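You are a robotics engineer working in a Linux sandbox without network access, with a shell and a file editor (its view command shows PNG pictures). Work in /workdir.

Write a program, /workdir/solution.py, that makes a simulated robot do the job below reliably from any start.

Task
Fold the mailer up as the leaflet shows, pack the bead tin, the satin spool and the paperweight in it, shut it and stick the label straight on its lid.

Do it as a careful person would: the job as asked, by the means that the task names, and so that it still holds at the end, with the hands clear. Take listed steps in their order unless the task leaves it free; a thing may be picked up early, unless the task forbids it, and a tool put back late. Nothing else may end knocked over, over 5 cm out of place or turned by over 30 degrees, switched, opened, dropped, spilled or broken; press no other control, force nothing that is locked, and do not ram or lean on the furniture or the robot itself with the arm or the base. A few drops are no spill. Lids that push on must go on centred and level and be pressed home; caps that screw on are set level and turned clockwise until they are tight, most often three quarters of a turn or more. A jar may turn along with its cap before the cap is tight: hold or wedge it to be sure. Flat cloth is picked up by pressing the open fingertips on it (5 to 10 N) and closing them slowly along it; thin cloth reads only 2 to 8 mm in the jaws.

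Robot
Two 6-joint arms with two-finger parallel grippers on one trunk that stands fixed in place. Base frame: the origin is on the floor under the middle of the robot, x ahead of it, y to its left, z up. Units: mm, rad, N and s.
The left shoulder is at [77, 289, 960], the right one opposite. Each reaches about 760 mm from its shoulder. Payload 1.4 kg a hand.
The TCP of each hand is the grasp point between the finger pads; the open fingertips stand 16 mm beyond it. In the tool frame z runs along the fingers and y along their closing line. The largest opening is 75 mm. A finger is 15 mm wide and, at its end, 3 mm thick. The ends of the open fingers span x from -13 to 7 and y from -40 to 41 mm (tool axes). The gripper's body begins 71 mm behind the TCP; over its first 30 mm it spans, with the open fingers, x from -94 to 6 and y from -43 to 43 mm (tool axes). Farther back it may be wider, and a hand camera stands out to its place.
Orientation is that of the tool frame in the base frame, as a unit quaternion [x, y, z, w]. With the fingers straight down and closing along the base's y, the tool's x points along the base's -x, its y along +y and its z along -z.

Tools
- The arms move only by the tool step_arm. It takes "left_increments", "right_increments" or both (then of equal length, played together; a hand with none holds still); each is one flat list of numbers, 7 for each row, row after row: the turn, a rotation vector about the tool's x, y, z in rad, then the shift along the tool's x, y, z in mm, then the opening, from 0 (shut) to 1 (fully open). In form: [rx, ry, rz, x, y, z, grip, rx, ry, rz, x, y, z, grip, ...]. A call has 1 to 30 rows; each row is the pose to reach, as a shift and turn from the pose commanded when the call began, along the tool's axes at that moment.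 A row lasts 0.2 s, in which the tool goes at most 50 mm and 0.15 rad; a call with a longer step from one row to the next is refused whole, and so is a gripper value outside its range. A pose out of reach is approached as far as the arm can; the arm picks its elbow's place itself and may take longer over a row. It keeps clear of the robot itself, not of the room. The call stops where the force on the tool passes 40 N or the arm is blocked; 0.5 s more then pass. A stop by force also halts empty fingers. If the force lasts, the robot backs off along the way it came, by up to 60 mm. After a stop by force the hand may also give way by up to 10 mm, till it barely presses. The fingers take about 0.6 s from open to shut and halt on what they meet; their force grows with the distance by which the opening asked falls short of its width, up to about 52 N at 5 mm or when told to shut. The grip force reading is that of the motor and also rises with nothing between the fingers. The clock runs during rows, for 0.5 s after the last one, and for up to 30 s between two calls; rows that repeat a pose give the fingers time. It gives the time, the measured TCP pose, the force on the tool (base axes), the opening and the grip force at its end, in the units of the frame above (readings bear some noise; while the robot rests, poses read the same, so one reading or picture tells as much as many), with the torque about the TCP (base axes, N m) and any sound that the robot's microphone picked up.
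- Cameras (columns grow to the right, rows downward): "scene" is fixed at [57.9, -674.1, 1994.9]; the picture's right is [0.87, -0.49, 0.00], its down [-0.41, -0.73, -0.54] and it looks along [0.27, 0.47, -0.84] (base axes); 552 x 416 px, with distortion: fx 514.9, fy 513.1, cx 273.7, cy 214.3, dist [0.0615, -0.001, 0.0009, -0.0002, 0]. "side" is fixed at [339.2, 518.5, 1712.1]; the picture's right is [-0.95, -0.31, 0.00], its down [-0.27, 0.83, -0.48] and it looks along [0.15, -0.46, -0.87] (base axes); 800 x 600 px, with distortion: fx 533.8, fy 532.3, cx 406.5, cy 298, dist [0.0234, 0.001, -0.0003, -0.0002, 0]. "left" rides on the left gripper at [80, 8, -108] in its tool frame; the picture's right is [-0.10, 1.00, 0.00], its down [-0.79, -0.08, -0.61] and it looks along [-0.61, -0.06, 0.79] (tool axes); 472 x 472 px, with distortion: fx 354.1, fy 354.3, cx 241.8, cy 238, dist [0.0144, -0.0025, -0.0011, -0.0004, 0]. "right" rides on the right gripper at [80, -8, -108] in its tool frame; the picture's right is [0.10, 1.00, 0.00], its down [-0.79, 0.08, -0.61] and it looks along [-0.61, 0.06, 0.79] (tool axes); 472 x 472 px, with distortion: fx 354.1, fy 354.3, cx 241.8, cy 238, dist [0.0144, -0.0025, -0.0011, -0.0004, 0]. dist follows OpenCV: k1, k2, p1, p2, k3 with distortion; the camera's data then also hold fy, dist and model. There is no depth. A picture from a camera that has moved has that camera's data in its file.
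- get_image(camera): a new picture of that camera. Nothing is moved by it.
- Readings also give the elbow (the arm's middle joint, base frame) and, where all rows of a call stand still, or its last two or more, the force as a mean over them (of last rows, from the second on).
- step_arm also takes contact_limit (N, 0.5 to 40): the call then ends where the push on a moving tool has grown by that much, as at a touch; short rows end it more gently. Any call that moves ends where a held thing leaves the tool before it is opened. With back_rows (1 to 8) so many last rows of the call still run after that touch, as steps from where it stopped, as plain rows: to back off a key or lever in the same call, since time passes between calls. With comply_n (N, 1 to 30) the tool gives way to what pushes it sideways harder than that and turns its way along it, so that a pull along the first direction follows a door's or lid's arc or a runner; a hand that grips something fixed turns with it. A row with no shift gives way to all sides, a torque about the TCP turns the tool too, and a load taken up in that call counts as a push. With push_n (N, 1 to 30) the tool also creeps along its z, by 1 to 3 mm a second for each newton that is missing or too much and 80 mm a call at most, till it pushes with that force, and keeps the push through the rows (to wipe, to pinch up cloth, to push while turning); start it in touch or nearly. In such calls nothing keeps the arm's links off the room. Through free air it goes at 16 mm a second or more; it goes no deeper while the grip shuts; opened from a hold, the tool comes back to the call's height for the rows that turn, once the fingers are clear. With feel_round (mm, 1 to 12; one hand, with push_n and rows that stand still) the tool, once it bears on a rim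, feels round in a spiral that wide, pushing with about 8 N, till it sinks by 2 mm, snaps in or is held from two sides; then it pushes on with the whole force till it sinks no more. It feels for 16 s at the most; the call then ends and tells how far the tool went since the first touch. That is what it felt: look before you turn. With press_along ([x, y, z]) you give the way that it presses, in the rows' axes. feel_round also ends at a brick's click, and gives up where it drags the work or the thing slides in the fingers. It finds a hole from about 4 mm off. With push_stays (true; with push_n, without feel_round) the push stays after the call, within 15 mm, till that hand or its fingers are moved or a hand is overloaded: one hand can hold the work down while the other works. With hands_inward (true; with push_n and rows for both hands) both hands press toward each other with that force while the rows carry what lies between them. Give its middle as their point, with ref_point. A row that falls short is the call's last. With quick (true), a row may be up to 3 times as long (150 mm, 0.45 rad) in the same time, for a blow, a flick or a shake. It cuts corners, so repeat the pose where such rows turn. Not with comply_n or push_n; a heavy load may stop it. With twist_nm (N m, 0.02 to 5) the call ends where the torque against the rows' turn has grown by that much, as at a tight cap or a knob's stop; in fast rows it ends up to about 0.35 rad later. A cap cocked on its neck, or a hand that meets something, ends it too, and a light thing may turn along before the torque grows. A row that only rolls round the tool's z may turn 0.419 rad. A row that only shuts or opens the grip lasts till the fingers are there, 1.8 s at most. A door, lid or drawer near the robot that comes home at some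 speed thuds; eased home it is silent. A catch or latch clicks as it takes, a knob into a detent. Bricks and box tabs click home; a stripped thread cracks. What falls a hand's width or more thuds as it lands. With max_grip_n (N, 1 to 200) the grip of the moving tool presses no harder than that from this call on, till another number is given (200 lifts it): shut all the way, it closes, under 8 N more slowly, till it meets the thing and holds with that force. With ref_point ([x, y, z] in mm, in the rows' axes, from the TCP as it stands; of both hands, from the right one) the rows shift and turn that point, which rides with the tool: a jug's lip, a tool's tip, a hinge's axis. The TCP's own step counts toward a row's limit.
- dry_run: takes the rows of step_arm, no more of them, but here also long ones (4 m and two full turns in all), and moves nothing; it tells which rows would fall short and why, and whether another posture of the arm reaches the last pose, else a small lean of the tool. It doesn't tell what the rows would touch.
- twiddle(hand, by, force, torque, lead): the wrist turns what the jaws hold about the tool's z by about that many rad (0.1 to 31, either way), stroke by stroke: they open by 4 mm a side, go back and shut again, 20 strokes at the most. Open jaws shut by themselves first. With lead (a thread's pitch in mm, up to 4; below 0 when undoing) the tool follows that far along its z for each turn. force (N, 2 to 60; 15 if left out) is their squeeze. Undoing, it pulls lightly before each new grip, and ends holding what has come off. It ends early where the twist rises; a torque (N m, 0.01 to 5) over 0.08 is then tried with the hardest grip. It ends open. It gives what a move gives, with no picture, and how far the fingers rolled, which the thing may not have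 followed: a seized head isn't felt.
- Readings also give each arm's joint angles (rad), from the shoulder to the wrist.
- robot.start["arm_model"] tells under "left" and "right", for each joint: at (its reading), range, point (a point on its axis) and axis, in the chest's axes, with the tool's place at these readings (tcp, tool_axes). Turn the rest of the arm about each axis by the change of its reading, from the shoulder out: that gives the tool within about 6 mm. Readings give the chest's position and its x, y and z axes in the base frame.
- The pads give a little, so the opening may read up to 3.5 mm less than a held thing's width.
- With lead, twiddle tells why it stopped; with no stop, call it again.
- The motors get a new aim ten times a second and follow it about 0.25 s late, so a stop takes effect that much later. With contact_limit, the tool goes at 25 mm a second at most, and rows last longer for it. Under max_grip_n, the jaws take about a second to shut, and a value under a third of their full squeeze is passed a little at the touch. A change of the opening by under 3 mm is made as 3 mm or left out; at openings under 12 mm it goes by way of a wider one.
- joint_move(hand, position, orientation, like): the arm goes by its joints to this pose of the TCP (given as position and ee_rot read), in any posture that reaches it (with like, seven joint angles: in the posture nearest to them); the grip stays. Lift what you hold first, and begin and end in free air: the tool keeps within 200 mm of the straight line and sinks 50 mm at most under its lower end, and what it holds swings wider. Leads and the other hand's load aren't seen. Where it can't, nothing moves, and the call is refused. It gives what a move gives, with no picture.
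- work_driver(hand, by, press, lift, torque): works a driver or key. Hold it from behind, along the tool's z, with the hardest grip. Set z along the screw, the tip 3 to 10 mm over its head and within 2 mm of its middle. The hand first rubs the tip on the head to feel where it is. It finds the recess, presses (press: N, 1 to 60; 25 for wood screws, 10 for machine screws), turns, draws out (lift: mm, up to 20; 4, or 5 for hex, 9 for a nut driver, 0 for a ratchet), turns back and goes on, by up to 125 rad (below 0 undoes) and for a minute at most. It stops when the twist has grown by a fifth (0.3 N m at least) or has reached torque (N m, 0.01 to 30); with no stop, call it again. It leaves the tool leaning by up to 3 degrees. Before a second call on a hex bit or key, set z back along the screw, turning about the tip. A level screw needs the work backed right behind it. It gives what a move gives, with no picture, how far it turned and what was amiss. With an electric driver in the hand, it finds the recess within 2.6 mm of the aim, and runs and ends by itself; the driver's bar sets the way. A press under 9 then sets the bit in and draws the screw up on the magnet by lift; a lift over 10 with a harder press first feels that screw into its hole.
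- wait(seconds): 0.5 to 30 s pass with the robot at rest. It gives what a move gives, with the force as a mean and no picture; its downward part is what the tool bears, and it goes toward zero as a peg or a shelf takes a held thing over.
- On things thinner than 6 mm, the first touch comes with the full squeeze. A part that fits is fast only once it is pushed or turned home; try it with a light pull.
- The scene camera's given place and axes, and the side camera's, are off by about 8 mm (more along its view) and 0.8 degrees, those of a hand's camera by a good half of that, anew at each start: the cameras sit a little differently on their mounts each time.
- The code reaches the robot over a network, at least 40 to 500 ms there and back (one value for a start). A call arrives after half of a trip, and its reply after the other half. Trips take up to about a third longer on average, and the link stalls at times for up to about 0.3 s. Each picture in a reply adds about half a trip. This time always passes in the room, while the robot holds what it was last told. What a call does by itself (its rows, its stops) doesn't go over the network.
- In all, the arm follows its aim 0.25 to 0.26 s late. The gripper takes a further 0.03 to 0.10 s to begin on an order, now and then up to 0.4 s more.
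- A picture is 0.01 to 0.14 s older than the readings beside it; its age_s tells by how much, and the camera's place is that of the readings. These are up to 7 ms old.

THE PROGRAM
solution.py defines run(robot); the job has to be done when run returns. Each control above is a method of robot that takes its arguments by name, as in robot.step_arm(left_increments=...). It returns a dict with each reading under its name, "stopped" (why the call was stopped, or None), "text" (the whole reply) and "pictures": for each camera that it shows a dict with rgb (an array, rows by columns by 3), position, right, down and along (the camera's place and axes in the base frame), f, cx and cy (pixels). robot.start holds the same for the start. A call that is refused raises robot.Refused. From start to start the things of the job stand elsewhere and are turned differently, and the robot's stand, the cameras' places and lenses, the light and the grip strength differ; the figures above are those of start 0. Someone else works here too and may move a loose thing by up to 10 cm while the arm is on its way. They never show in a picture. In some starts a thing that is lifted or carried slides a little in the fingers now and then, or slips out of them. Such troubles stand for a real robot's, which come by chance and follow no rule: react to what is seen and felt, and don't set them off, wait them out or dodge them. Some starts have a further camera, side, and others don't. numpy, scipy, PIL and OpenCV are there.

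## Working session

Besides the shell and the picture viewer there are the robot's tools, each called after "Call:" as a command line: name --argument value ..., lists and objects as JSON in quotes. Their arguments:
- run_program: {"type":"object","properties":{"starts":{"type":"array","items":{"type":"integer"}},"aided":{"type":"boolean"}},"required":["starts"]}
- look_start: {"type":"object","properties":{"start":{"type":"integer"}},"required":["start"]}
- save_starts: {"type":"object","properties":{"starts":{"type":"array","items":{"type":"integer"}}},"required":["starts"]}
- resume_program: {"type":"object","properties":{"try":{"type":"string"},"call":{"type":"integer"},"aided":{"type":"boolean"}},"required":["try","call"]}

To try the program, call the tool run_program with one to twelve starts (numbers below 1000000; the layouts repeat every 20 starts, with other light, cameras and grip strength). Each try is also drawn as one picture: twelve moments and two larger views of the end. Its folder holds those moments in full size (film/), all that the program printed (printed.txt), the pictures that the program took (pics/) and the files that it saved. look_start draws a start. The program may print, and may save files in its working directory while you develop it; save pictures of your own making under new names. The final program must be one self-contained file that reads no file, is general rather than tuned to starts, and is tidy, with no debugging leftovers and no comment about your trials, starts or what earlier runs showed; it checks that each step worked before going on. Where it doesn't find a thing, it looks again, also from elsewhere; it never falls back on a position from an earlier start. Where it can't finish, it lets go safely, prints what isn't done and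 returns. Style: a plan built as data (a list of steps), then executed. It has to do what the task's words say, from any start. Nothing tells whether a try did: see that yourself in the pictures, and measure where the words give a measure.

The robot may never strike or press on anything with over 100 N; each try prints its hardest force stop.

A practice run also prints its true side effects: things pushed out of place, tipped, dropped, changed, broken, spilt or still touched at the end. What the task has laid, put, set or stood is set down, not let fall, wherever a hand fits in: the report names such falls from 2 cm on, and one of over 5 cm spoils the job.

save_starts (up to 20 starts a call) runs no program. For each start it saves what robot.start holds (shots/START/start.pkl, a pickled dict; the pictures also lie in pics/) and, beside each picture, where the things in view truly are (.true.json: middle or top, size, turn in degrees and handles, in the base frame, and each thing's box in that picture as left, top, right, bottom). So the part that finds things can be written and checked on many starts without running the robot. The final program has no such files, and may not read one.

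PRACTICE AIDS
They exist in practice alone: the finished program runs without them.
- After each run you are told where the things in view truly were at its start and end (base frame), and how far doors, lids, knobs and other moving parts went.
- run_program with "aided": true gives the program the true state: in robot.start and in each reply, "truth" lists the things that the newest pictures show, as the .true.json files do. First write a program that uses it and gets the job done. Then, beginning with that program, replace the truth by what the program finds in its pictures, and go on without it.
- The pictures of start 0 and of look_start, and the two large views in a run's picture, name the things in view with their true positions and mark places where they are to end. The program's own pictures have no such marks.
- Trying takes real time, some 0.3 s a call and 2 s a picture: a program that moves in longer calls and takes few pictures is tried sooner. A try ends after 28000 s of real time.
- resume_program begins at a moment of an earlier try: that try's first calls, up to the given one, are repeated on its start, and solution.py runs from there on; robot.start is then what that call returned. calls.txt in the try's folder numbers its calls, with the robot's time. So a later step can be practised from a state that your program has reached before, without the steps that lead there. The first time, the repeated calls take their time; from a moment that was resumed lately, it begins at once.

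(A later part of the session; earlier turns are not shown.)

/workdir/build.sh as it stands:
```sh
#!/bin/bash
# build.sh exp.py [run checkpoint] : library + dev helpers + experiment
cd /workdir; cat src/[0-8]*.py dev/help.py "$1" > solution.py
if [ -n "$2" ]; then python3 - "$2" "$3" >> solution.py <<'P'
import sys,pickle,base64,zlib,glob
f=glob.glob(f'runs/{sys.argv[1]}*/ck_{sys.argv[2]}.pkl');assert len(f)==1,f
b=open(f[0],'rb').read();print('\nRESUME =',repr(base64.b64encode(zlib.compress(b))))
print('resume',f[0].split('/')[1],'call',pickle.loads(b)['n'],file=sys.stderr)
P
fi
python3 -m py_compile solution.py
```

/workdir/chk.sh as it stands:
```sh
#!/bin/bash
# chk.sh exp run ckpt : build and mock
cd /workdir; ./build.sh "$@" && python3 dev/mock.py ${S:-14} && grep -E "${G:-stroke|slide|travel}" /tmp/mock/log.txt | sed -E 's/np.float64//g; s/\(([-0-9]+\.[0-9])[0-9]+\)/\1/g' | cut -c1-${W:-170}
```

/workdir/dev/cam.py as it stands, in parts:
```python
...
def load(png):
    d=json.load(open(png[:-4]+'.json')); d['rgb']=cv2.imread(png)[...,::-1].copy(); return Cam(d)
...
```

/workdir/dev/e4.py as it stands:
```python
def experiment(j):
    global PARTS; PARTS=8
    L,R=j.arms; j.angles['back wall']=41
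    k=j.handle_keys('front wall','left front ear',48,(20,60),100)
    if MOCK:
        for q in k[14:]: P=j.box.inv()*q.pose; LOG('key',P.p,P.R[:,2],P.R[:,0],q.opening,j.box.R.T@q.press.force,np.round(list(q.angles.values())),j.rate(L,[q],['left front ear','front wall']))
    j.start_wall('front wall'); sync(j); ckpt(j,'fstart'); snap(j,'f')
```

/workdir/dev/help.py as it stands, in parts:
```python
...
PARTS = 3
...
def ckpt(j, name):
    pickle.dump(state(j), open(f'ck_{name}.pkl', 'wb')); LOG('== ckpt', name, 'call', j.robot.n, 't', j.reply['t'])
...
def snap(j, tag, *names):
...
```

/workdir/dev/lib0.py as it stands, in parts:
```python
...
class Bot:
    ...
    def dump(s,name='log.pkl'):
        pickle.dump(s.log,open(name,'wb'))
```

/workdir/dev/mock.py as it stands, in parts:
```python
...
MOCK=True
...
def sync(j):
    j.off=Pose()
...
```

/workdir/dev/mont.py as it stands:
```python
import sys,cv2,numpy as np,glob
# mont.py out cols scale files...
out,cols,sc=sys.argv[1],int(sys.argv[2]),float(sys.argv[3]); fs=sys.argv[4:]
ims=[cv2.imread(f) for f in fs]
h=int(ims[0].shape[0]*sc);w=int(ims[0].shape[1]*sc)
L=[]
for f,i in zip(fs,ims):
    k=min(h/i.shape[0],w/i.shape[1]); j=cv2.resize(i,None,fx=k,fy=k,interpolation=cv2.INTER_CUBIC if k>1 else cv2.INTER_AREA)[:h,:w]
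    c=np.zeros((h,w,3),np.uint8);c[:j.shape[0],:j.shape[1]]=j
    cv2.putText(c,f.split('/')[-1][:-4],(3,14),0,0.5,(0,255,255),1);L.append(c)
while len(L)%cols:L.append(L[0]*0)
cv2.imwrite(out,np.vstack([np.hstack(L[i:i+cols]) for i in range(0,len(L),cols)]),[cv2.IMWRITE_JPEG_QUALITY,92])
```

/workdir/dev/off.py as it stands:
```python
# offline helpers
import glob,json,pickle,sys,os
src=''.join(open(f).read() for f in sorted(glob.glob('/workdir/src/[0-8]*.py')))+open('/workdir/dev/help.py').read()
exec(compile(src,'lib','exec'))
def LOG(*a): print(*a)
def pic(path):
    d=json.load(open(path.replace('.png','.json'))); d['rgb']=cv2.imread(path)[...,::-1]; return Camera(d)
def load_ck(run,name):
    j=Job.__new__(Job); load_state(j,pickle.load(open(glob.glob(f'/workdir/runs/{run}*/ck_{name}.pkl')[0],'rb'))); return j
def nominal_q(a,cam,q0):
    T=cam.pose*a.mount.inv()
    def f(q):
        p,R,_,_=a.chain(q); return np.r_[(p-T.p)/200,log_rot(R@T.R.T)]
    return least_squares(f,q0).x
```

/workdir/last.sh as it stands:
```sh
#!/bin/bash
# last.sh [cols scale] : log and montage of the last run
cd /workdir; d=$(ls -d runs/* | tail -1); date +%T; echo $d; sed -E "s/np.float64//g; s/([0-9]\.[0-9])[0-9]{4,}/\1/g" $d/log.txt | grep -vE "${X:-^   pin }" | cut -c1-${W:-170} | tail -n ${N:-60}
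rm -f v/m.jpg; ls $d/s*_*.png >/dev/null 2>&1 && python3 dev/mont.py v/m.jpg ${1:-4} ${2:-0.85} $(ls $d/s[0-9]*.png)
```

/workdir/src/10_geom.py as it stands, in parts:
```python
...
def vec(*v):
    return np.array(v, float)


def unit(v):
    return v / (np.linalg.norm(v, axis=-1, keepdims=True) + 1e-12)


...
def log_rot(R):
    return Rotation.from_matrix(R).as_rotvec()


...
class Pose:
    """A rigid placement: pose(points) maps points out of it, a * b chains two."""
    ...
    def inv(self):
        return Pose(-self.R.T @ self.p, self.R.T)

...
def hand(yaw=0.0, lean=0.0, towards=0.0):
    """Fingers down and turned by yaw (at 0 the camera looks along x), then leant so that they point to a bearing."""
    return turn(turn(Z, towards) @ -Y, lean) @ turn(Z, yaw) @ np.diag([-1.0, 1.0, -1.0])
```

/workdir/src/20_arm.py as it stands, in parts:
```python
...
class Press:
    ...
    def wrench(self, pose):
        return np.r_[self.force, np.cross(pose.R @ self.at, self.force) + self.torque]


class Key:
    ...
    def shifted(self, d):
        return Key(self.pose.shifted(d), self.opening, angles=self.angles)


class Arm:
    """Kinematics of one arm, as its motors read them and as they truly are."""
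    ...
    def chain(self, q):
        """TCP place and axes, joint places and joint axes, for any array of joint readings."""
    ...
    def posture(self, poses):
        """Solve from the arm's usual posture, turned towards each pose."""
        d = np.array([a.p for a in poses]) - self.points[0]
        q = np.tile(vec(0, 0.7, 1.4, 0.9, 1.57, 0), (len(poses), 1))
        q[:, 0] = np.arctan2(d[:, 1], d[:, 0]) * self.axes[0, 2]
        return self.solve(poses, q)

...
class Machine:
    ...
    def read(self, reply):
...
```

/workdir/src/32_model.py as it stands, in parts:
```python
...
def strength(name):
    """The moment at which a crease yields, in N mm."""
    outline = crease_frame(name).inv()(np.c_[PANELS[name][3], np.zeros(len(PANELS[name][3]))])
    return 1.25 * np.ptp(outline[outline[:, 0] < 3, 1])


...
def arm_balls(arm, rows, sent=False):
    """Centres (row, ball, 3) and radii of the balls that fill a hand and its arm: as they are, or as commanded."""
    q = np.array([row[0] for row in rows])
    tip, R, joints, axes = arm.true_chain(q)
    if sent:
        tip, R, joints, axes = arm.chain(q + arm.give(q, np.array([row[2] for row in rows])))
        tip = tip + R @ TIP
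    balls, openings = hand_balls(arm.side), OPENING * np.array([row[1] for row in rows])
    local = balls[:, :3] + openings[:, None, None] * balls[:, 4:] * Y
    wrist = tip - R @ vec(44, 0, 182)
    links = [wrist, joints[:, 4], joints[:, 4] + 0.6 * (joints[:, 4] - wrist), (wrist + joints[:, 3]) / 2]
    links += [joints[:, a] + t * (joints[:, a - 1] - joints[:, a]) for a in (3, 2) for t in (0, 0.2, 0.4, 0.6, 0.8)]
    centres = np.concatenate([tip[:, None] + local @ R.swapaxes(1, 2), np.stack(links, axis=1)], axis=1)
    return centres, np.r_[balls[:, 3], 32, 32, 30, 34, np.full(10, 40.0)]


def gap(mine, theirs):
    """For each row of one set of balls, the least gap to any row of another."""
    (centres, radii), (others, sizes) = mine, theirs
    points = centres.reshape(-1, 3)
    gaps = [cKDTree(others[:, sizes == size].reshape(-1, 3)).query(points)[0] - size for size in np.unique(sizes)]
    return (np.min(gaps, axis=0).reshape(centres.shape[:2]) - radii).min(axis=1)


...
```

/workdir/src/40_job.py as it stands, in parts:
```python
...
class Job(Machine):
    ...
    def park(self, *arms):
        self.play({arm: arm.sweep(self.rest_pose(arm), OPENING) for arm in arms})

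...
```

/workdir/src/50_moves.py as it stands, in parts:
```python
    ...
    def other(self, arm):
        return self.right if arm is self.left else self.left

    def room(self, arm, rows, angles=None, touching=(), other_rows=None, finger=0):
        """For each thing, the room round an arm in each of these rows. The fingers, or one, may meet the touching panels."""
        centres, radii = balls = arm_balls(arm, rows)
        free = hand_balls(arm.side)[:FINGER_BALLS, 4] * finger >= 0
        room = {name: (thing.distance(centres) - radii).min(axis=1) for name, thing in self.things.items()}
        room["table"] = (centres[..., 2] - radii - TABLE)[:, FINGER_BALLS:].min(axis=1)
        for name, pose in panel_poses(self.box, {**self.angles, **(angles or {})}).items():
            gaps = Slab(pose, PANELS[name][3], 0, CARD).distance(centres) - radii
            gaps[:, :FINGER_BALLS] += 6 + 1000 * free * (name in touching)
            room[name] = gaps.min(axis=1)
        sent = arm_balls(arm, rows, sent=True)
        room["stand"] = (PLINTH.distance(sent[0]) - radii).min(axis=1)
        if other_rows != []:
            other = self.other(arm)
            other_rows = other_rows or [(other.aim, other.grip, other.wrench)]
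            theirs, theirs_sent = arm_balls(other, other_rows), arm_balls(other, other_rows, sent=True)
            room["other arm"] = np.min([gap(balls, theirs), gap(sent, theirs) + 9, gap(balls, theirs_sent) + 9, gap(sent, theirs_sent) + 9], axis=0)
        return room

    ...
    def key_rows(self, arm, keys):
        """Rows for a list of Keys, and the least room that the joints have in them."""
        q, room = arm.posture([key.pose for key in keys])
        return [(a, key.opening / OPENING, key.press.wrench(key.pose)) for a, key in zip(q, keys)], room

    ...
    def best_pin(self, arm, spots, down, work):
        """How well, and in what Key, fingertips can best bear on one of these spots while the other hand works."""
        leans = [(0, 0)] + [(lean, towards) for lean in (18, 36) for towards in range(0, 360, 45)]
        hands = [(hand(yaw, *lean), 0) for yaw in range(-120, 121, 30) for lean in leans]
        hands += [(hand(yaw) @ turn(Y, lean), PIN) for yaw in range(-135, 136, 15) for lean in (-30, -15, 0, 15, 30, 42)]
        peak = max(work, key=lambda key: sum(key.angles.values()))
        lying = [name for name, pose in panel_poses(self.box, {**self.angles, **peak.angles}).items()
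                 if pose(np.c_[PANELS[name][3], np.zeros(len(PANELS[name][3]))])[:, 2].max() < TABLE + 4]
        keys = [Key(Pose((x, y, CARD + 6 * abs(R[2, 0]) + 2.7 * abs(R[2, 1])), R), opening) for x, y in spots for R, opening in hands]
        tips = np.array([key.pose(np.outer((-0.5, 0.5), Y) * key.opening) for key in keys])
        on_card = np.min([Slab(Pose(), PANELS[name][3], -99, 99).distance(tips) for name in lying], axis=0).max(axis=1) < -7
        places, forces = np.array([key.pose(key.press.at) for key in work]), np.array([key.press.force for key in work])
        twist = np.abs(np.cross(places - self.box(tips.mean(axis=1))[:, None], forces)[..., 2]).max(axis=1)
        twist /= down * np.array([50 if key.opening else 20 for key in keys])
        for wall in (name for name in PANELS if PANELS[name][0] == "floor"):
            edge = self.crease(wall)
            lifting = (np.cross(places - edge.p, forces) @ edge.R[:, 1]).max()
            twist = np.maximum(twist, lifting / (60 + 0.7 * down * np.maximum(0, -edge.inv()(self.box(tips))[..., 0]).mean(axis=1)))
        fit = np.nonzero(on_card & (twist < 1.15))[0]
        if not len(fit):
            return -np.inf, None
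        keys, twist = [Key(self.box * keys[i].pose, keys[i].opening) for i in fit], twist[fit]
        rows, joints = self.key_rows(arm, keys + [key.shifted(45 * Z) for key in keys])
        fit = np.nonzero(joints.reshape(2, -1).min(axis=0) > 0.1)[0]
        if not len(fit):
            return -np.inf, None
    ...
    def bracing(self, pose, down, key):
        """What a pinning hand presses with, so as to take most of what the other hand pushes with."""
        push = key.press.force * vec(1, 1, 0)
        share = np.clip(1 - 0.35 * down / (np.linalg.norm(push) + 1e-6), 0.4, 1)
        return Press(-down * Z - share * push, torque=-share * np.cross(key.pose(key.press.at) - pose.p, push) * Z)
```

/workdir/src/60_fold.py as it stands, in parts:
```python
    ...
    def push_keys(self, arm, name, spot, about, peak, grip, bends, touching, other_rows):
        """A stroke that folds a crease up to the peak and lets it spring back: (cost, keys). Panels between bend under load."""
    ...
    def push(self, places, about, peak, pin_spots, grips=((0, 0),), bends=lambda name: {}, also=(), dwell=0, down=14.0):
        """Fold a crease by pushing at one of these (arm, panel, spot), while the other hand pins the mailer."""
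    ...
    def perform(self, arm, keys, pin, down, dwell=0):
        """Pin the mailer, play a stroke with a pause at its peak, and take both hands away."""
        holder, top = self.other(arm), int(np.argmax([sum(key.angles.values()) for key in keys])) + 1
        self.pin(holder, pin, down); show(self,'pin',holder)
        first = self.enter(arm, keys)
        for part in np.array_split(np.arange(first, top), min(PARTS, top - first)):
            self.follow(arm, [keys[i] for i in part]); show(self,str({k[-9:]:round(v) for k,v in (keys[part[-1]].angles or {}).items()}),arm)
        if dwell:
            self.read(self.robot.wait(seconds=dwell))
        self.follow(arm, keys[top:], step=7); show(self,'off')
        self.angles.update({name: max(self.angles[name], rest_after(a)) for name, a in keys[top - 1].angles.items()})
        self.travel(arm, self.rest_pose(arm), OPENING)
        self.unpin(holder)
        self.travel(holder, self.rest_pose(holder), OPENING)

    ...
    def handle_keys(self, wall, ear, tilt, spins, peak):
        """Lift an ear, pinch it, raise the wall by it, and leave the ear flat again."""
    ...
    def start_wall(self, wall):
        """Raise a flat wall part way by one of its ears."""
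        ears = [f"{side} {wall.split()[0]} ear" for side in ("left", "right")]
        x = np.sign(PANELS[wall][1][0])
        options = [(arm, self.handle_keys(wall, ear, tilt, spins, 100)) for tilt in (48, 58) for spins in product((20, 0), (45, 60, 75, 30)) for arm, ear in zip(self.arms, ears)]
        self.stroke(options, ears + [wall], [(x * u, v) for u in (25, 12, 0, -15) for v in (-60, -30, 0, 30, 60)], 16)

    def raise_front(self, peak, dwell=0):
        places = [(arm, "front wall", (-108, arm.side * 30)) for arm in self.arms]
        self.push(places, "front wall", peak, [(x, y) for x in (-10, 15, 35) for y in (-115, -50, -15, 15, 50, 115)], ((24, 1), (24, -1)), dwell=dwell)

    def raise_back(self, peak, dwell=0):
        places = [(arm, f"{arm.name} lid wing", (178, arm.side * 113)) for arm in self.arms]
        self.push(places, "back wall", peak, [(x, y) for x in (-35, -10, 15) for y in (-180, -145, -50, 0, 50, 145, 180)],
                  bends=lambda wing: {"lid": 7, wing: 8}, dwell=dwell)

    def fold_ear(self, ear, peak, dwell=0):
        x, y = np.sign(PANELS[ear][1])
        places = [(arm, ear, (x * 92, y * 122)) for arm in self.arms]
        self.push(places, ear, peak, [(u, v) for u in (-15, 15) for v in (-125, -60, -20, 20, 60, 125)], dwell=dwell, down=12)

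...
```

```bash
cd /workdir && cat runs/046*/log.txt | sed -E 's/np.float64//g' | head -7 | cut -c1-170; cat > /tmp/t.py <<'P'
exec(open('/workdir/dev/off.py').read())
j=load_ck('043','slid2'); j.angles['back wall']=41; L,R=j.arms
keys=j.handle_keys('front wall','left front ear',48,(0,60),100)
s,pin=j.best_pin(R,[(-u,v) for u in (25,12,0,-15) for v in (-60,-30,0,30,60)],16,keys)
rows=j.key_rows(L,keys)[0]
for i in (2,3,4,5,6,9,15,22):
    pr=[(j.key_rows(R,[pin])[0][0][0],pin.opening/75,j.bracing(pin.pose,16,keys[i]).wrench(pin.pose))]
    out=[]
    for a in (0,1):
        for b in (0,1):
            (c,r),(d,s)=arm_balls(L,[rows[i]],a),arm_balls(R,pr,b)
            G=np.linalg.norm(c[0][:,None]-d[0][None],axis=2)-r[:,None]-s[None]; k=np.unravel_index(G.argmin(),G.shape); out.append((round(G.min()),int(k[0]),int(k[1])))
    print(i,out)
print(len(r)); 
P
python3 /tmp/t.py; grep -h "would meet" runs/*/log.txt | cut -c1-170 | tail
```

```text
   pin right [-12.    0.    2.2] 60.0 [0.5 0.9 0. ] [ 0.  0. -1.] twist 0.96 (5, 'other arm')
   pin right [-12.    0.    5.2] 60.0 [-0.7 -0.7  0. ] [-0.4  0.4 -0.9] twist 0.96 (7, 'front wall')
   pin right [-12.    0.    3.8] 60.0 [-0.  1.  0.] [ 0.3 -0.  -1. ] twist 0.96 (13, 'front wall')
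  stroke ['left front ear', 'right front ear', 'front wall'] ((8.023462492524274), 10) ((9.1083162765226), 'table') [(13, 'joints', 12), (13, 'joints', 28), (9, 'table', 
114 pin r at[-10.5  0.1  3.6] err[1.5 0.1 -0.1] felt[-0.7 -0.7 -14.3] op60.0 | M409,96,741 3 t0 Lbe=18.3 bw=40.2
   call 116 ['left hand out of reach, approached as far as the arm can: row 16 (row 16: the arm would meet the other arm; short by 9.0 mm and 0.017 rad)'] None
py", line 1045, in start_wall
   pin right [-12.    0.    3.8] 60.0 [-0.  1.  0.] [ 0.3 -0.  -1. ] twist 0.96 (13, 'front wall')
2 [(45, 49, 49), (49, 30, 49), (50, 36, 41), (57, 33, 49)]
3 [(45, 49, 49), (49, 30, 49), (51, 33, 27), (62, 30, 49)]
4 [(39, 49, 49), (41, 30, 49), (17, 24, 29), (19, 6, 41)]
5 [(39, 49, 49), (41, 30, 49), (17, 24, 29), (19, 6, 41)]
6 [(37, 49, 49), (37, 30, 49), (15, 18, 29), (14, 33, 49)]
9 [(30, 49, 49), (24, 30, 49), (15, 12, 29), (5, 30, 49)]
15 [(48, 30, 25), (49, 30, 49), (49, 24, 29), (53, 30, 49)]
22 [(67, 30, 38), (70, 30, 49), (64, 12, 29), (72, 30, 49)]
61
   call 81 ["left hand out of reach, approached as far as the arm can: row 5 (row 5: the arm would meet the robot's body; short by 7.0 mm and 0.105 rad)"] None
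   call 81 ["left hand out of reach, approached as far as the arm can: row 5 (row 5: the arm would meet the robot's body; short by 10.0 mm and 0.052 rad)"] None
   call 75 ['right hand out of reach, approached as far as the arm can: row 4 (row 4: the arm would meet the other arm; short by 7.0 mm and 0.0 rad)'] None
   call 78 ['right hand out of reach, approached as far as the arm can: row 2 (row 2: the arm would meet the other arm; short by 7.0 mm and 0.0 rad)'] None
   call 65 ["right hand out of reach, approached as far as the arm can: row 24 (row 24: the arm would meet the robot's body; short by 7.0 mm and 0.0 rad)"] None
   call 99 ['right hand out of reach, approached as far as the arm can: row 12 (row 12: the arm would meet the other arm; short by 29.0 mm and 0.087 rad)'] None
   call 92 ['right hand out of reach, approached as far as the arm can: row 14 (row 14: the arm would meet the other arm; short by 3.0 mm and 0.0 rad)'] None
   call 90 ["right hand out of reach, approached as far as the arm can: row 25 (row 25: the arm would meet the robot's body; short by 6.0 mm and 0.017 rad)"] None
   call 103 ['left hand out of reach, approached as far as the arm can: row 27 (row 27: the arm would meet the other arm; short by 4.0 mm and 0.0 rad)', 'the right forear
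   call 116 ['left hand out of reach, approached as far as the arm can: row 16 (row 16: the arm would meet the other arm; short by 9.0 mm and 0.017 rad)'] None
```

```bash
cd /workdir && cat > dev/e7.py <<'P'
import re
def experiment(j):
    L,R=j.arms; rng=np.random.default_rng(1); out=[]
    for a in j.arms: a.errors[:]=0
    j.park(L,R)
    z=np.zeros(6)
    while len(out)<260:
        oL,oR=rng.choice([0,.33,.8],2)
        HR=hand(rng.uniform(-110,110),rng.uniform(0,50),rng.uniform(-30,210)); HL=hand(rng.uniform(-110,110),rng.uniform(0,55),rng.uniform(-210,30))
        pR=vec(rng.uniform(380,470),rng.uniform(-40,80),900)
        d=unit(vec(rng.normal()*.6,1,rng.normal()*.3)); off=rng.normal(size=3)*25
        ts=np.arange(300,0,-2.5); PL=[Pose(pR+off+d*t,HL) for t in ts]
        (qR,),(r,)=R.posture([Pose(pR,HR)]); qL,rl=L.posture(PL)
        if r<.1: continue
        g=gap(arm_balls(L,[(q,oL,z) for q in qL]),arm_balls(R,[(qR,oR,z)]))
        if g.min()>0 or g[0]<70: continue
        e=np.argmax(g<0); s=max(0,e-28)
        if rl[s:e].min()<.1: continue
        def row(a,P,o):
            S=a.sent.inv()*P.shifted(-16*P.R[:,2]); return [float(v) for v in (*log_rot(S.R),*S.p,o)]
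        kw=dict(left_increments=sum([row(L,P,oL) for P in [PL[s]]+PL[s:e]],[]),right_increments=row(R,Pose(pR,HR),oR)*(e-s+1))
        if MOCK: out.append(0); continue
        try: t=j.robot.r.dry_run(**kw)['text']
        except Exception as x: t='ERR'+str(x)
        out.append((qL[s:e],qR,oL,oR,g[s:e],t))
    pickle.dump(out,open('self.pkl','wb'))
P
./chk.sh dev/e7.py
```

```text
mock t 4 okgrep: /tmp/mock/log.txt: No such file or directory
```

Call:
run_program --starts '[14]' --aided true

```text
start 14: the program ran to its end; ended at 44 s after 261 calls; force stops 0; side effects: none; picture: runs/047_start14/film.png
truly, at the start (base frame, mm): mailer middle [356.0, 108.0, 741.0], turned -88.0 degrees; bead tin middle [399.0, -214.0, 758.0], turned -74.0 degrees; mailer inside top [360.0, 108.0, 743.0], turned -88.0 degrees; satin spool middle [312.0, -230.0, 758.0], turned -74.0 degrees; paperweight middle [482.0, -185.0, 758.0], turned -68.0 degrees; label middle [371.0, 424.0, 815.0], turned -107.0 degrees; mailer left outer wall middle [352.0, 228.0, 741.0], turned to -0.0 degrees (shut 90.0, open 0.0); mailer left wall top middle [350.0, 263.0, 741.0], turned to 0.0 degrees (shut 90.0, open 0.0); mailer left front ear middle [268.0, 213.0, 741.0], turned to -0.0 degrees (shut 90.0, open 0.0); mailer left back ear middle [436.0, 220.0, 741.0], turned to 0.0 degrees (shut 90.0, open 0.0); mailer front wall middle [271.0, 105.0, 741.0], turned to 0.0 degrees (shut 90.0, open 0.0); mailer left inner wall middle [349.0, 297.0, 741.0], turned to 0.0 degrees (shut 90.0, open 0.0); mailer back wall middle [442.0, 111.0, 741.0], turned to -0.0 degrees (shut 90.0, open 0.0); mailer left lid wing middle [522.0, 215.0, 741.0], turned to 0.0 degrees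 (shut 90.0, open 0.0); mailer lid middle [526.0, 115.0, 741.0], turned to -0.0 degrees (shut 90.0, open 0.0); mailer right outer wall middle [361.0, -12.0, 741.0], turned to -0.0 degrees (shut 90.0, open 0.0)
truly, at the end (base frame, mm): mailer middle [356.0, 108.0, 741.0], turned -88.0 degrees; bead tin middle [399.0, -214.0, 758.0], turned -74.0 degrees; mailer inside top [360.0, 108.0, 743.0], turned -88.0 degrees; satin spool middle [312.0, -230.0, 758.0], turned -74.0 degrees; paperweight middle [482.0, -185.0, 758.0], turned -68.0 degrees; label middle [371.0, 424.0, 815.0], turned -107.0 degrees; label feeder middle [408.0, 412.0, 777.0], turned -107.0 degrees; mailer left inner wall middle [349.0, 297.0, 741.0], turned to 0.0 degrees (shut 90.0, open 0.0); mailer left wall top middle [350.0, 263.0, 741.0], turned to 0.0 degrees (shut 90.0, open 0.0); mailer left outer wall middle [352.0, 228.0, 741.0], turned to -0.0 degrees (shut 90.0, open 0.0); mailer left front ear middle [268.0, 213.0, 741.0], turned to -0.0 degrees (shut 90.0, open 0.0); order picking board middle [398.0, -209.0, 744.0], turned -74.0 degrees; mailer left back ear middle [436.0, 220.0, 741.0], turned to 0.0 degrees (shut 90.0, open 0.0); mailer left lid wing middle [522.0, 215.0, 741.0], turned to 0.0 degrees (shut 90.0, open 0.0); mailer front wall middle [271.0, 105.0, 741.0], turned to 0.0 degrees (shut 90.0, open 0.0); mailer right inner wall middle [364.0, -81.0, 741.0], turned to 0.0 degrees (shut 90.0, open 0.0)
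truly, parts that move: mailer left outer wall turns from 90 (shut) to 0 (open) degrees: -0 at the start, -0 to -0 on the way, -0 at the end; mailer left wall top turns from 90 (shut) to 0 (open) degrees: 0 at the start, 0 to 0 on the way, 0 at the end; mailer left front ear turns from 90 (shut) to 0 (open) degrees: -0 at the start, -0 to -0 on the way, -0 at the end; mailer left back ear turns from 90 (shut) to 0 (open) degrees: 0 at the start, 0 to 0 on the way, 0 at the end; mailer front wall turns from 90 (shut) to 0 (open) degrees: 0 at the start, 0 to 0 on the way, 0 at the end; mailer left inner wall turns from 90 (shut) to 0 (open) degrees: 0 at the start, 0 to 0 on the way, 0 at the end; mailer back wall turns from 90 (shut) to 0 (open) degrees: -0 at the start, -0 to -0 on the way, -0 at the end; mailer left lid wing turns from 90 (shut) to 0 (open) degrees: 0 at the start, 0 to 0 on the way, 0 at the end
```

```bash
cd /workdir && python3 -c "
import pickle,glob
o=pickle.load(open(sorted(glob.glob('runs/*/self.pkl'))[-1],'rb'))
for x in o[:4]: print(len(x[0]),x[5][:420],'\n')"
```

```text
28 left hand would fall short: row 16, 17, 18, 19, 20, 21, 22, 23, 24, 25, 26, 27, 28, 29 (row 16: the arm would meet the other arm; short by 4.0 mm and 0.0 rad; another posture of the arm reaches the last pose) 

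28 every row is in reach 

28 every row is in reach 

28 every row is in reach 
```

```bash
cd /workdir && cat > /tmp/t.py <<'P'
exec(open('/workdir/dev/off.py').read())
import re
o=pickle.load(open(sorted(glob.glob('/workdir/runs/*/self.pkl'))[-1],'rb'))
st=pickle.load(open('/workdir/shots/14/start.pkl','rb')); L,R=Arm(st,'left'),Arm(st,'right')
D=[]; other=0
for qL,qR,oL,oR,g,t in o:
    m=re.search(r'row (\d+): the arm would meet the other arm; short by ([\d.]+) mm',t)
    if not m and 'every' not in t: other+=1; continue
    k=int(m.group(1))-2 if m else None
    D.append((qL,qR,oL,oR,g,k,float(m.group(2)) if m else 0))
print(len(D),other,'hits',sum(d[5] is not None for d in D))
H=[d for d in D if d[5] is not None]
print(np.percentile([d[4][max(0,d[5])] for d in H],[0,10,25,50,75,90,97,100]), np.percentile([d[6] for d in H],[0,25,50,75,100]))
def segd(a,b,c,d):
    t=np.linspace(0,1,15)[:,None,None]; P=a+(b-a)*t; e=d-c
    s=np.clip(((P-c)*e).sum(-1)/((e*e).sum(-1)+1e-9),0,1); return np.linalg.norm(P-c-s[...,None]*e,axis=-1).min(0)
rows=[]
for qL,qR,oL,oR,g,k,sh in D:
    if k is None: rows.append((qL[-1],qR,1,oL,oR))
    elif k>=1: rows.append(((qL[k]+qL[k-1])/2,qR,0,oL,oR))
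A=L.chain(np.array([r[0] for r in rows])); B=R.chain(np.array([r[1] for r in rows])); free=np.array([r[2] for r in rows])==1
print('joints in tool',(A[2][0]-A[0][0])@A[1][0])
def caps(C,v):
    p,Rm,J,_=C; out=[]
    for c in v[:-1].reshape(-1,5): out.append((p+Rm@vec(c[0],0,c[1]),p+Rm@vec(c[2],0,c[3]),c[4]))
    return out+[(J[:,4],J[:,3],v[-1]),(J[:,3],J[:,2],v[-1])]
def dist(v): return np.min([segd(a,b,c,d)-r-s for a,b,r in caps(A,v) for c,d,s in caps(B,v)],axis=0)
def res(v): d=dist(v); return np.where(free,np.minimum(d,0),d)
rng=np.random.default_rng(0)
for n in (1,2,3):
    best=None
    for i in range(6):
        v=np.r_[np.array([(0,0,-44,-180,35),(-20,-90,-44,-200,40),(80,-110,0,-110,20)][:n],float).ravel(),40]+rng.normal(size=5*n+1)*12*(i>0)
        f=least_squares(res,v,loss='soft_l1',f_scale=2,max_nfev=40)
        if best is None or f.cost<best.cost: best=f
    print(n,round(best.cost),best.x.round(),np.percentile(best.fun,[0,3,10,90,97,100]))
P
python3 /tmp/t.py
```

```text
260 0 hits 73
[ 0.   2.2  6.2 11.2 14.8 24.9 29.  33.6] [ 3.  4.  4.  5. 39.]
joints in tool [[ 263.7 -247.4 -213.8]
 [ 240.4 -229.3 -248.5]
 [  86.4 -109.5 -426.3]
 [ -44.7   -0.9 -240.2]
 [ -74.8   24.8 -166.3]
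 [ -43.9    0.  -131. ]]
1 1453 [-24. -74. -45. -92.  50.  48.] [-14.9 -10.2  -3.8   5.7  26.6  71.3]
2 1277 [  47.  -22.  -71. -154.    6.  -46.  -79.  -35. -191.   47.   48.] [-17.1 -10.1  -4.3   5.1  21.2  46.4]
3 1233 [  39.  -25.  -77. -150.    9.  -47.  -78.  -35. -192.   47.  105. -122.  -11. -103.  -16.   48.] [-15.1 -10.3  -4.2   5.1  21.1  41.1]
```

```bash
cd /workdir && cat > /tmp/t2.py <<'P'
exec(open('/tmp/t.py').read().split("def segd")[0])
for a in (L,R): a.errors[:]=0
z=np.zeros(6); from collections import defaultdict
S=defaultdict(list)
def nm(i): return 'f' if i<30 else 'rail' if i<42 else ['m1','m2','cam','cam2','cam3','wr','j5','j5b','wj4'][i-42] if i<51 else 'fore' if i<56 else 'up'
for qL,qR,oL,oR,g,k,sh in D:
    kk=len(qL)-1 if k is None else max(k,0)
    (c,r),(d,s)=arm_balls(L,[(qL[kk],oL,z)]),arm_balls(R,[(qR,oR,z)])
    G=np.linalg.norm(c[0][:,None]-d[0][None],axis=2)-r[:,None]-s[None]; i=np.unravel_index(G.argmin(),G.shape)
    S[tuple(sorted(map(nm,i)))].append(None if k is None else round(G.min()))
for k,v in sorted(S.items()): print(k,v.count(None),sorted(x for x in v if x is not None))
P
python3 /tmp/t2.py
```

```text
260 0 hits 73
[ 0.   2.2  6.2 11.2 14.8 24.9 29.  33.6] [ 3.  4.  4.  5. 39.]
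('cam', 'cam') 12 []
('cam', 'cam2') 4 []
('cam', 'cam3') 3 []
('cam', 'f') 5 []
('cam', 'fore') 1 []
('cam', 'j5') 7 []
('cam', 'j5b') 1 [0, 3, 9]
('cam', 'm1') 3 []
('cam', 'm2') 5 [14]
('cam', 'rail') 21 [8, 9, 29]
('cam', 'wr') 2 []
('cam2', 'cam2') 1 []
('cam2', 'f') 1 []
('cam2', 'j5b') 1 []
('cam2', 'rail') 6 [12]
('cam3', 'f') 1 []
('cam3', 'rail') 7 []
('f', 'f') 15 [1]
('f', 'j5b') 1 [29]
('f', 'rail') 40 [1, 1, 2, 3, 4, 4, 6, 9, 10, 11]
('fore', 'j5b') 0 [7, 12, 12, 14, 15, 15, 16, 18]
('j5', 'j5b') 3 [1, 2, 3, 9]
('j5', 'rail') 1 [1]
('j5b', 'j5b') 0 [4, 8, 10, 11, 12, 12, 13, 13, 14, 15, 15, 19, 20, 25]
('j5b', 'm1') 0 [13]
('j5b', 'm2') 0 [9]
('j5b', 'rail') 0 [6, 8, 11, 11, 13, 14, 14, 17, 20, 24, 25, 25, 26, 27, 31, 34]
('j5b', 'wj4') 0 [12]
('j5b', 'wr') 1 [6]
('m1', 'rail') 2 [7]
('rail', 'rail') 43 [4, 10, 12]
('rail', 'wr') 0 [5, 10]
```

```bash
cd /workdir && cat > /tmp/t2.py <<'P'
exec(open('/tmp/t.py').read().split("def segd")[0])
for a in (L,R): a.errors[:]=0
z=np.zeros(6); rows=[]
for qL,qR,oL,oR,g,k,sh in D:
    if k is None: rows.append((qL[-1],qR,1,oL,oR))
    elif k>=1: rows.append(((qL[k]+qL[k-1])/2,qR,0,oL,oR))
free=np.array([r[2] for r in rows])==1
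def pre(a,i,o):
    c,r=arm_balls(a,[(x[i],x[o],z) for x in rows]); p,Rm,J,A=a.chain(np.array([x[i] for x in rows]))
    W=p-Rm@vec(44,0,166); a5=unit(J[:,4]-W); f=unit(W-J[:,3]); h=Rm[:,:,2]
    keep=np.r_[0:48,50:61]
    return c[:,keep],r[keep],W,np.stack([a5,f,np.cross(a5,f)*a.side],1),np.stack([a5,h,np.cross(a5,h)*a.side],1)
A,B=pre(L,0,3),pre(R,1,4)
print(np.linalg.norm(L.chain(rows[0][0])[2][4]-A[2][0]), (A[3][:3,0]*0+A[3][:3,0]), B[3][:3,0])
def balls(P,v,fr):
    v=v.reshape(-1,4); return np.concatenate([P[0]]+[(P[2]+b[:3]@P[3+f])[:,None] for b,f in zip(v,fr)],1),np.r_[P[1],v[:,3]]
def res(v,fr):
    (c,r),(d,s)=balls(A,v,fr),balls(B,v,fr)
    G=(np.linalg.norm(c[:,30:,None]-d[:,None],axis=3)-r[30:,None]-s).min((1,2)); G2=(np.linalg.norm(c[:,:30,None]-d[:,None],axis=3)-r[:30,None]-s).min((1,2)); G=np.minimum(G,G2)-5
    return np.where(free,np.minimum(G+6,0)*.5,G)
rng=np.random.default_rng(0)
for fr in ((0,),(1,),(0,0),(0,1),(1,1)):
    best=None
    for i in range(3):
        v=np.array([(60,0,0,40),(50,20,0,35)][:len(fr)],float).ravel()+rng.normal(size=4*len(fr))*12*(i>0)
        f=least_squares(res,v,args=(fr,),loss='soft_l1',f_scale=3,max_nfev=25)
        if best is None or f.cost<best.cost: best=f
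    print(fr,round(best.cost),best.x.round(),np.percentile(best.fun[~free],[0,3,10,90,97,100]))
P
python3 /tmp/t2.py
```

```text
260 0 hits 73
[ 0.   2.2  6.2 11.2 14.8 24.9 29.  33.6] [ 3.  4.  4.  5. 39.]
39.53372587318655 [[ 0.9 -0.4  0.3]
 [ 0.7 -0.3  0.6]
 [ 0.9 -0.4  0. ]] [[0.8 0.6 0.1]
 [0.7 0.7 0.3]
 [0.7 0.5 0.5]]
(0,) 757 [72.  1. -1. 30.] [-11.7  -7.5  -5.3  13.6  18.7  21.8]
(1,) 756 [72.  0. -2. 30.] [-11.4  -7.7  -4.9  13.5  18.7  22.7]
(0, 0) 635 [ 80.  14.  -4.  20.  91. -10. -13.  13.] [-10.8  -5.2  -4.    8.5  18.2  23.5]
(0, 1) 631 [ 85. -10.  -6.  19.  84.  15. -15.  13.] [-8.2 -5.9 -3.8 10.2 20.3 21.8]
(1, 1) 591 [ 86.  17. -14.  12.  93. -20. -19.   7.] [-7.3 -4.6 -3.2 11.  19.1 21.3]
```

```bash
cd /workdir && sed -i 's/joints\[:, 4\] + 0.6 \* (joints\[:, 4\] - wrist)/joints[:, 4] + 0.8 * (joints[:, 4] - wrist)/; s/np.r_\[balls\[:, 3\], 32, 32, 30, 34/np.r_[balls[:, 3], 32, 32, 42, 34/' src/32_model.py && sed -i 's/gap(sent, theirs) + 9, gap(balls, theirs_sent) + 9, gap(sent, theirs_sent) + 9/gap(sent, theirs) + 4, gap(balls, theirs_sent) + 4, gap(sent, theirs_sent) + 4/' src/50_moves.py && sed -i 's/for u in (25, 12, 0, -15) for v in (-60, -30, 0, 30, 60)\], 16)/for u in (35, 22, 10, -10) for v in (-70, -45, -20, 0, 20, 45, 70)], 16)/' src/60_fold.py && G='stroke|travel|  pin' W=150 ./chk.sh dev/e4.py 043 slid2
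```

```text
mock t 49 ok
   pin right [-22.    0.    2.2] 60.0 [0.5 0.9 0. ] [ 0.  0. -1.] twist 0.93 (-2, 'other arm')
   pin right [-10.   -0.    5.2] 60.0 [-0.7 -0.7  0. ] [-0.4  0.4 -0.9] twist 0.99 (6, 'right lid wing')
   pin right [-10.   -0.    3.8] 60.0 [0.7 0.7 0. ] [-0.2  0.2 -1. ] twist 0.99 (12, 'front wall')
   pin right [-10.   -0.    3.8] 60.0 [0.7 0.7 0. ] [-0.2  0.2 -1. ] twist 0.99 (12, 'lid')
  stroke ['left front ear', 'right front ear', 'front wall'] (6.2, 26) (9.1, 'table') [(13, 'joints', 12), (13, 'joints', 28), (9, 'table', 10), (9, 'resume 043_start14 call 111
```

Call:
resume_program --try "043_start14" --call 111 --aided true

```text
start 14: the program ran to its end; ended at 311 s after 18 calls; force stops 0; side effects: none; picture: runs/048_start14/film.png
truly, at the start (base frame, mm): mailer middle [356.0, 108.0, 741.0], turned -88.0 degrees; bead tin middle [399.0, -214.0, 758.0], turned -74.0 degrees; mailer inside top [360.0, 108.0, 743.0], turned -88.0 degrees; satin spool middle [312.0, -230.0, 758.0], turned -74.0 degrees; paperweight middle [482.0, -185.0, 758.0], turned -68.0 degrees; label middle [371.0, 424.0, 815.0], turned -107.0 degrees; mailer left outer wall middle [352.0, 228.0, 741.0], turned to -0.0 degrees (shut 90.0, open 0.0); mailer left wall top middle [350.0, 263.0, 741.0], turned to 0.0 degrees (shut 90.0, open 0.0); mailer left front ear middle [268.0, 213.0, 741.0], turned to -0.0 degrees (shut 90.0, open 0.0); mailer left back ear middle [436.0, 220.0, 741.0], turned to 0.0 degrees (shut 90.0, open 0.0); mailer front wall middle [271.0, 105.0, 741.0], turned to 0.0 degrees (shut 90.0, open 0.0); mailer left inner wall middle [349.0, 297.0, 741.0], turned to 0.0 degrees (shut 90.0, open 0.0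); mailer back wall middle [442.0, 111.0, 741.0], turned to -0.0 degrees (shut 90.0, open 0.0); mailer left lid wing middle [522.0, 215.0, 741.0], turned to 0.0 degrees (shut 90.0, open 0.0); mailer lid middle [526.0, 115.0, 741.0], turned to -0.0 degrees (shut 90.0, open 0.0); mailer right outer wall middle [361.0, -12.0, 741.0], turned to -0.0 degrees (shut 90.0, open 0.0)
truly, at the end (base frame, mm): mailer middle [407.0, 96.0, 741.0], turned -82.0 degrees; bead tin middle [399.0, -214.0, 758.0], turned -74.0 degrees; mailer inside top [411.0, 96.0, 743.0], turned -82.0 degrees; satin spool middle [312.0, -230.0, 758.0], turned -74.0 degrees; paperweight middle [482.0, -185.0, 758.0], turned -68.0 degrees; label middle [371.0, 424.0, 815.0], turned -107.0 degrees; label feeder middle [408.0, 412.0, 777.0], turned -107.0 degrees; mailer left inner wall middle [382.0, 283.0, 742.0], turned to -0.0 degrees (shut 90.0, open 0.0); mailer left wall top middle [386.0, 249.0, 742.0], turned to 0.2 degrees (shut 90.0, open 0.0); mailer left front ear middle [321.0, 194.0, 766.0], turned to 7.6 degrees (shut 90.0, open 0.0); mailer left outer wall middle [391.0, 215.0, 742.0], turned to 0.1 degrees (shut 90.0, open 0.0); order picking board middle [398.0, -209.0, 744.0], turned -74.0 degrees; mailer left back ear middle [464.0, 212.0, 767.0], turned to 18.3 degrees (shut 90.0, open 0.0); mailer left lid wing middle [535.0, 214.0, 816.0], turned to 0.0 degrees (shut 90.0, open 0.0); mailer front wall middle [332.0, 86.0, 764.0], turned to 47.3 degrees (shut 90.0, open 0.0); mailer back wall middle [484.0, 106.0, 762.0], turned to 40.0 degrees (shut 90.0, open 0.0)
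truly, parts that move: mailer left outer wall turns from 90 (shut) to 0 (open) degrees: -0 at the start, -0 to 0.1 on the way, 0.1 at the end; mailer left wall top turns from 90 (shut) to 0 (open) degrees: 0 at the start, 0 to 0.2 on the way, 0.2 at the end; mailer left front ear turns from 90 (shut) to 0 (open) degrees: -0 at the start, -0 to 56.6 on the way, 7.6 at the end; mailer left back ear turns from 90 (shut) to 0 (open) degrees: 0 at the start, 0 to 18.3 on the way, 18.3 at the end; mailer front wall turns from 90 (shut) to 0 (open) degrees: 0 at the start, 0 to 89.7 on the way, 47.3 at the end; mailer left inner wall turns from 90 (shut) to 0 (open) degrees: 0 at the start, 0 to 0 on the way, -0 at the end; mailer back wall turns from 90 (shut) to 0 (open) degrees: -0 at the start, -0 to 40.2 on the way, 40 at the end; mailer left lid wing turns from 90 (shut) to 0 (open) degrees: 0 at the start, 0 to 0 on the way, 0 at the end
```

```bash
cd /workdir && N=100 X='^   pin |stroke|^[0-9]+ pin' W=160 ./last.sh
```

```text
01:46:42
runs/048_start14
116 caught l at[-79.6 113.2 24.9] err[-5.1 -4.2 -1.3] felt[0.6 -8. -2.3] op24.6 | M410,93,741 5 t0 Lfe=26.2
117 {'front ear': 8} l at[-77.6 121.7  8.7] err[-3.1 -1.1 -1.3] felt[0.3 0.4 1. ] op23.9 | M411,93,741 6 t0 Lfe=7.2
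118 {'front ear': 12} l at[-77.5 116.1  4.1] err[0.6 -3.2 0.4] felt[-0.2 -0.1 0.3] op23.9 | M411,93,741 6 t0 Lfe=6.0
119 {'front ear': 46} l at[-79.8 106.5 29.6] err[9.  3.2 -0.8] felt[-1.3 -2.  1.3] op24.2 | M411,93,741 6 t0 Lfe=33.8
120 {'ront wall': 0, 'front ear': 58} l at[-92.9 89.2 19.9] err[2.1 -4.1 4.9] felt[-0.2 -0.2 -2.7] op2.3 | M411,93,741 6 t0 Lfe=56.6
121 {'ront wall': 0, 'front ear': 58} l at[-93.  88.8 20. ] err[2. -4.5 5. ] felt[-0.1 -0. -2.5] op2.1 | M411,93,741 6 t0 
122 {'ront wall': 33, 'front ear': 45} l at[-89.4 89.8 28.3] err[-10.6 -6.9 -3.1] felt[5. 4.6 7.7] op2.3 | M409,92,742 7 t0 Lfe=47.1 fw=18.3
123 {'ront wall': 62, 'front ear': 24} l at[-68.3 96.2 33.8] err[-4.6 -5.3 -1.2] felt[4.9 3.1 3.3] op2.3 | M410,93,743 7 t1 Lfe=28.8 fw=55.1 Row=1.1
124 {'ront wall': 90, 'front ear': -2} l at[-53.5 104.5 32.4] err[1. -1.1 -0.8] felt[5.  0.1 -1. ] op2.1 | M413,95,744 5 t2 Lfe=0.4 fw=89.7
125 off | M407,96,741 8 t0 Lfe=7.6 fw=47.3
== ckpt fstart call 128 t 311.0
129 snap f | M407,96,741 8 t0 
```

```bash
cd /workdir && python3 - <<'P'
s=open('src/60_fold.py').read()
a=s.index("    def raise_back"); b=s.index("    def fold_ear")
s=s[:a]+'''    def raise_back(self, peak, dwell=0):
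        places = [(arm, "tuck", (x, arm.side * y)) for arm in self.arms for x, y in ((236, 48), (255, 35))]
        self.push(places, "back wall", peak, [(x, y) for x in (-35, -10, 15, 35) for y in (-180, -145, -50, 0, 50, 145, 180)],
                  bends=lambda name: {"lid": 6}, also=["lid"], dwell=dwell)

'''+s[b:]
s=s.replace('''        holder, top = self.other(arm), int(np.argmax([sum(key.angles.values()) for key in keys])) + 1''','''        holder, top = self.other(arm), int(np.argmax([max(key.angles.values()) for key in keys])) + 1''')
open('src/60_fold.py','w').write(s)
s=open('src/50_moves.py').read()
s=s.replace("key=lambda key: sum(key.angles.values()))","key=lambda key: max(key.angles.values()))")
open('src/50_moves.py','w').write(s)
P
cat > dev/e4.py <<'P'
def experiment(j):
    global PARTS; PARTS=5
    j.raise_back(150,20); snap(j,'b','side'); sync(j); ckpt(j,'back')
    if j.angles['back wall']<70: return
    j.raise_front(150,20); snap(j,'f'); sync(j); ckpt(j,'front')
P
G='push|travel|  pin' W=220 ./chk.sh dev/e4.py 048 fstart
```

```text
EXC
mock t 0 Traceback (most recent call last):
  File "solution.py", line 1165, in run
  File "solution.py", line 1187, in experiment
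  File "solution.py", line 1053, in raise_back
  File "solution.py", line 942, in push
Failed: there is no room to fold the back wall


  push back wall 150 [inf, inf, inf, inf] inf () False
  File "solution.py", line 942, in pushresume 048_start14 call 128
```

```bash
cd /workdir && cat > /tmp/t.py <<'P'
exec(open('/workdir/dev/off.py').read())
j=load_ck('048','fstart'); L,R=j.arms; box=j.box
for dx in (0,-40):
  j.box=box.shifted(vec(dx,0,0))
  for start in (40,52,62):
    j.angles['back wall']=start; out=[]
    for a in (L,R):
        for name,(x,y) in ((a.name+' lid wing',(190,100)),(a.name+' lid wing',(197,88)),(a.name+' lid wing',(150,100)),('lid',(205,62)),('tuck',(236,55))):
            c,k=j.push_keys(a,name,(x,a.side*y),'back wall',150,(0,0),{'lid':6},[name,'lid',a.name+' lid wing','tuck'],[])
            out.append(round(c,1) if k else None)
    print(dx,start,[None if o is None else float(o) for o in out])
P
time python3 /tmp/t.py
```

```text
0 40 [7.1, 68.6, 10.0, 5.3, 7.4, None, None, 10.9, 981.3, 17.5]
0 52 [5.3, 5.0, 16.8, 2.2, 4.1, None, None, 15.2, 6.4, 6.4]
0 62 [1.5, 1.2, 5.0, 1.6, 1.7, 3.6, 3.8, 4.5, 4.5, 4.7]
-40 40 [3.0, 2.7, 9.8, 2.8, 2.5, 6.8, None, 8.8, 9.2, 7.1]
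-40 52 [2.1, 1.8, 13.1, 2.3, 1.9, 2.9, 5.1, 15.1, 3.2, 4.7]
-40 62 [1.4, 1.2, 4.6, 1.5, 1.6, 1.5, 1.3, 4.5, 1.9, 2.3]
real	0m34.693s
user	0m50.324s
sys	0m0.871s
```

```bash
cd /workdir && python3 - <<'P'
s=open('src/60_fold.py').read()
s=s.replace("for x, y in ((236, 48), (255, 35))]","for x, y in ((238, 54), (250, 56))]")
open('src/60_fold.py','w').write(s)
s=open('src/32_model.py').read()
s=s.replace("return 1.25 * np.ptp","return 1.6 * np.ptp")
open('src/32_model.py','w').write(s)
P
G='push|travel|  pin' W=250 ./chk.sh dev/e4.py 048 fstart
```

```text
mock t 137 ok
   pin right [ 15.  -50.    5.2] 60.0 [1.  0.3 0. ] [-0.1  0.5 -0.9] twist 0.36 (-7, 'right lid wing')
   pin right [ 15.  -50.    5.2] 60.0 [1.  0.3 0. ] [-0.1  0.5 -0.9] twist 0.36 (-7, 'right lid wing')
   pin right [ 15.  -50.    5.2] 60.0 [1.  0.3 0. ] [-0.1  0.5 -0.9] twist 0.37 (-7, 'right lid wing')
   pin right [ 15.  -50.    5.2] 60.0 [1.  0.3 0. ] [-0.1  0.5 -0.9] twist 0.37 (-7, 'right lid wing')
   pin left [15.  50.   5.2] 60.0 [-1.   0.3  0. ] [-0.1 -0.5 -0.9] twist 0.37 (-7, 'left lid wing')
   pin left [15.  50.   5.2] 60.0 [-1.   0.3  0. ] [-0.1 -0.5 -0.9] twist 0.37 (-7, 'left lid wing')
  push back wall 150 [(7.7), (5.9), (18.8), inf] 40.774889670089166 ('tuck', (0, 0), -10.4) ('left', (21.4, 'left lid wing'), 'slant', [28, 17, 4, 2, 8, 23])
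   pin left [15.  50.   5.2] 60.0 [0. 1. 0.] [ 0.5 -0.  -0.9] twist 0.64 (2, 'front wall')
   pin left [15.  50.   5.2] 60.0 [0. 1. 0.] [ 0.5 -0.  -0.9] twist 0.66 (2, 'front wall')
   pin right [-10.  -50.    3.8] 60.0 [-0.5  0.9  0. ] [ 0.2  0.1 -1. ] twist 0.64 (-1, 'lid')
   pin right [ 15.  -50.    5.2] 60.0 [0. 1. 0.] [ 0.5 -0.  -0.9] twist 0.66 (2, 'front wall')
   pin left [15.  50.   5.2] 60.0 [0. 1. 0.] [ 0.5 -0.  -0.9] twist 0.65 (2, 'front wall')
   pin left [15.  50.   5.2] 60.0 [0. 1. 0.] [ 0.5 -0.  -0.9] twist 0.65 (2, 'front wall')
  push front wall 150 [(1.5), (0.1), (0.1), (1.2)] 17.78025924305678 ('front wall', (24, 1), -2.7) ('right', (30.7, 'right front ear'), 'slant', [1, 1, 1, 1, 1])resume 048_start14 call 128
```

```bash
cd /workdir && sed -i 's/lifting \/ (60 + 0.7/lifting \/ (120 + 0.7/' src/50_moves.py && sed -i 's/for x in (-10, 15, 35) for y in (-115, -50, -15, 15, 50, 115)/for x in (-10, 15, 35) for y in (-150, -115, -50, 50, 115, 150)/' src/60_fold.py && G='push|travel|  pin' W=150 ./chk.sh dev/e4.py 048 fstart
```

```text
mock t 136 ok
   pin right [ -10.  -180.     5.2] 60.0 [1.  0.3 0. ] [-0.1  0.5 -0.9] twist 0.89 (26, 'table')
  push back wall 150 [(7.7), (5.9), (18.8), inf] 7.363132521144842 ('tuck', (0, 0), 10.6) ('left', (21.4, 'left lid wing'), 'slant', [28, 17, 4, 2, 8,
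   pin left [15.  50.   5.2] 60.0 [0. 1. 0.] [ 0.5 -0.  -0.9] twist 0.64 (2, 'front wall')
   pin left [15.  50.   5.2] 60.0 [0. 1. 0.] [ 0.5 -0.  -0.9] twist 0.66 (2, 'front wall')
   pin right [ -10.  -115.     5.2] 60.0 [0.9 0.5 0. ] [-0.3  0.4 -0.9] twist 1.13 (3, 'right back ear')
   pin right [ -10.  -115.     5.2] 60.0 [0.9 0.5 0. ] [-0.3  0.4 -0.9] twist 1.13 (3, 'right back ear')
   pin left [15.  50.   5.2] 60.0 [0. 1. 0.] [ 0.5 -0.  -0.9] twist 0.65 (2, 'front wall')
   pin left [15.  50.   5.2] 60.0 [0. 1. 0.] [ 0.5 -0.  -0.9] twist 0.65 (2, 'front wall')
  push front wall 150 [(1.5), (0.1), (0.1), (1.2)] 17.78025924305678 ('front wall', (24, 1), -2.7) ('right', (30.7, 'right front ear'), 'slant', [1, 1resume 048_start14 call 128
```

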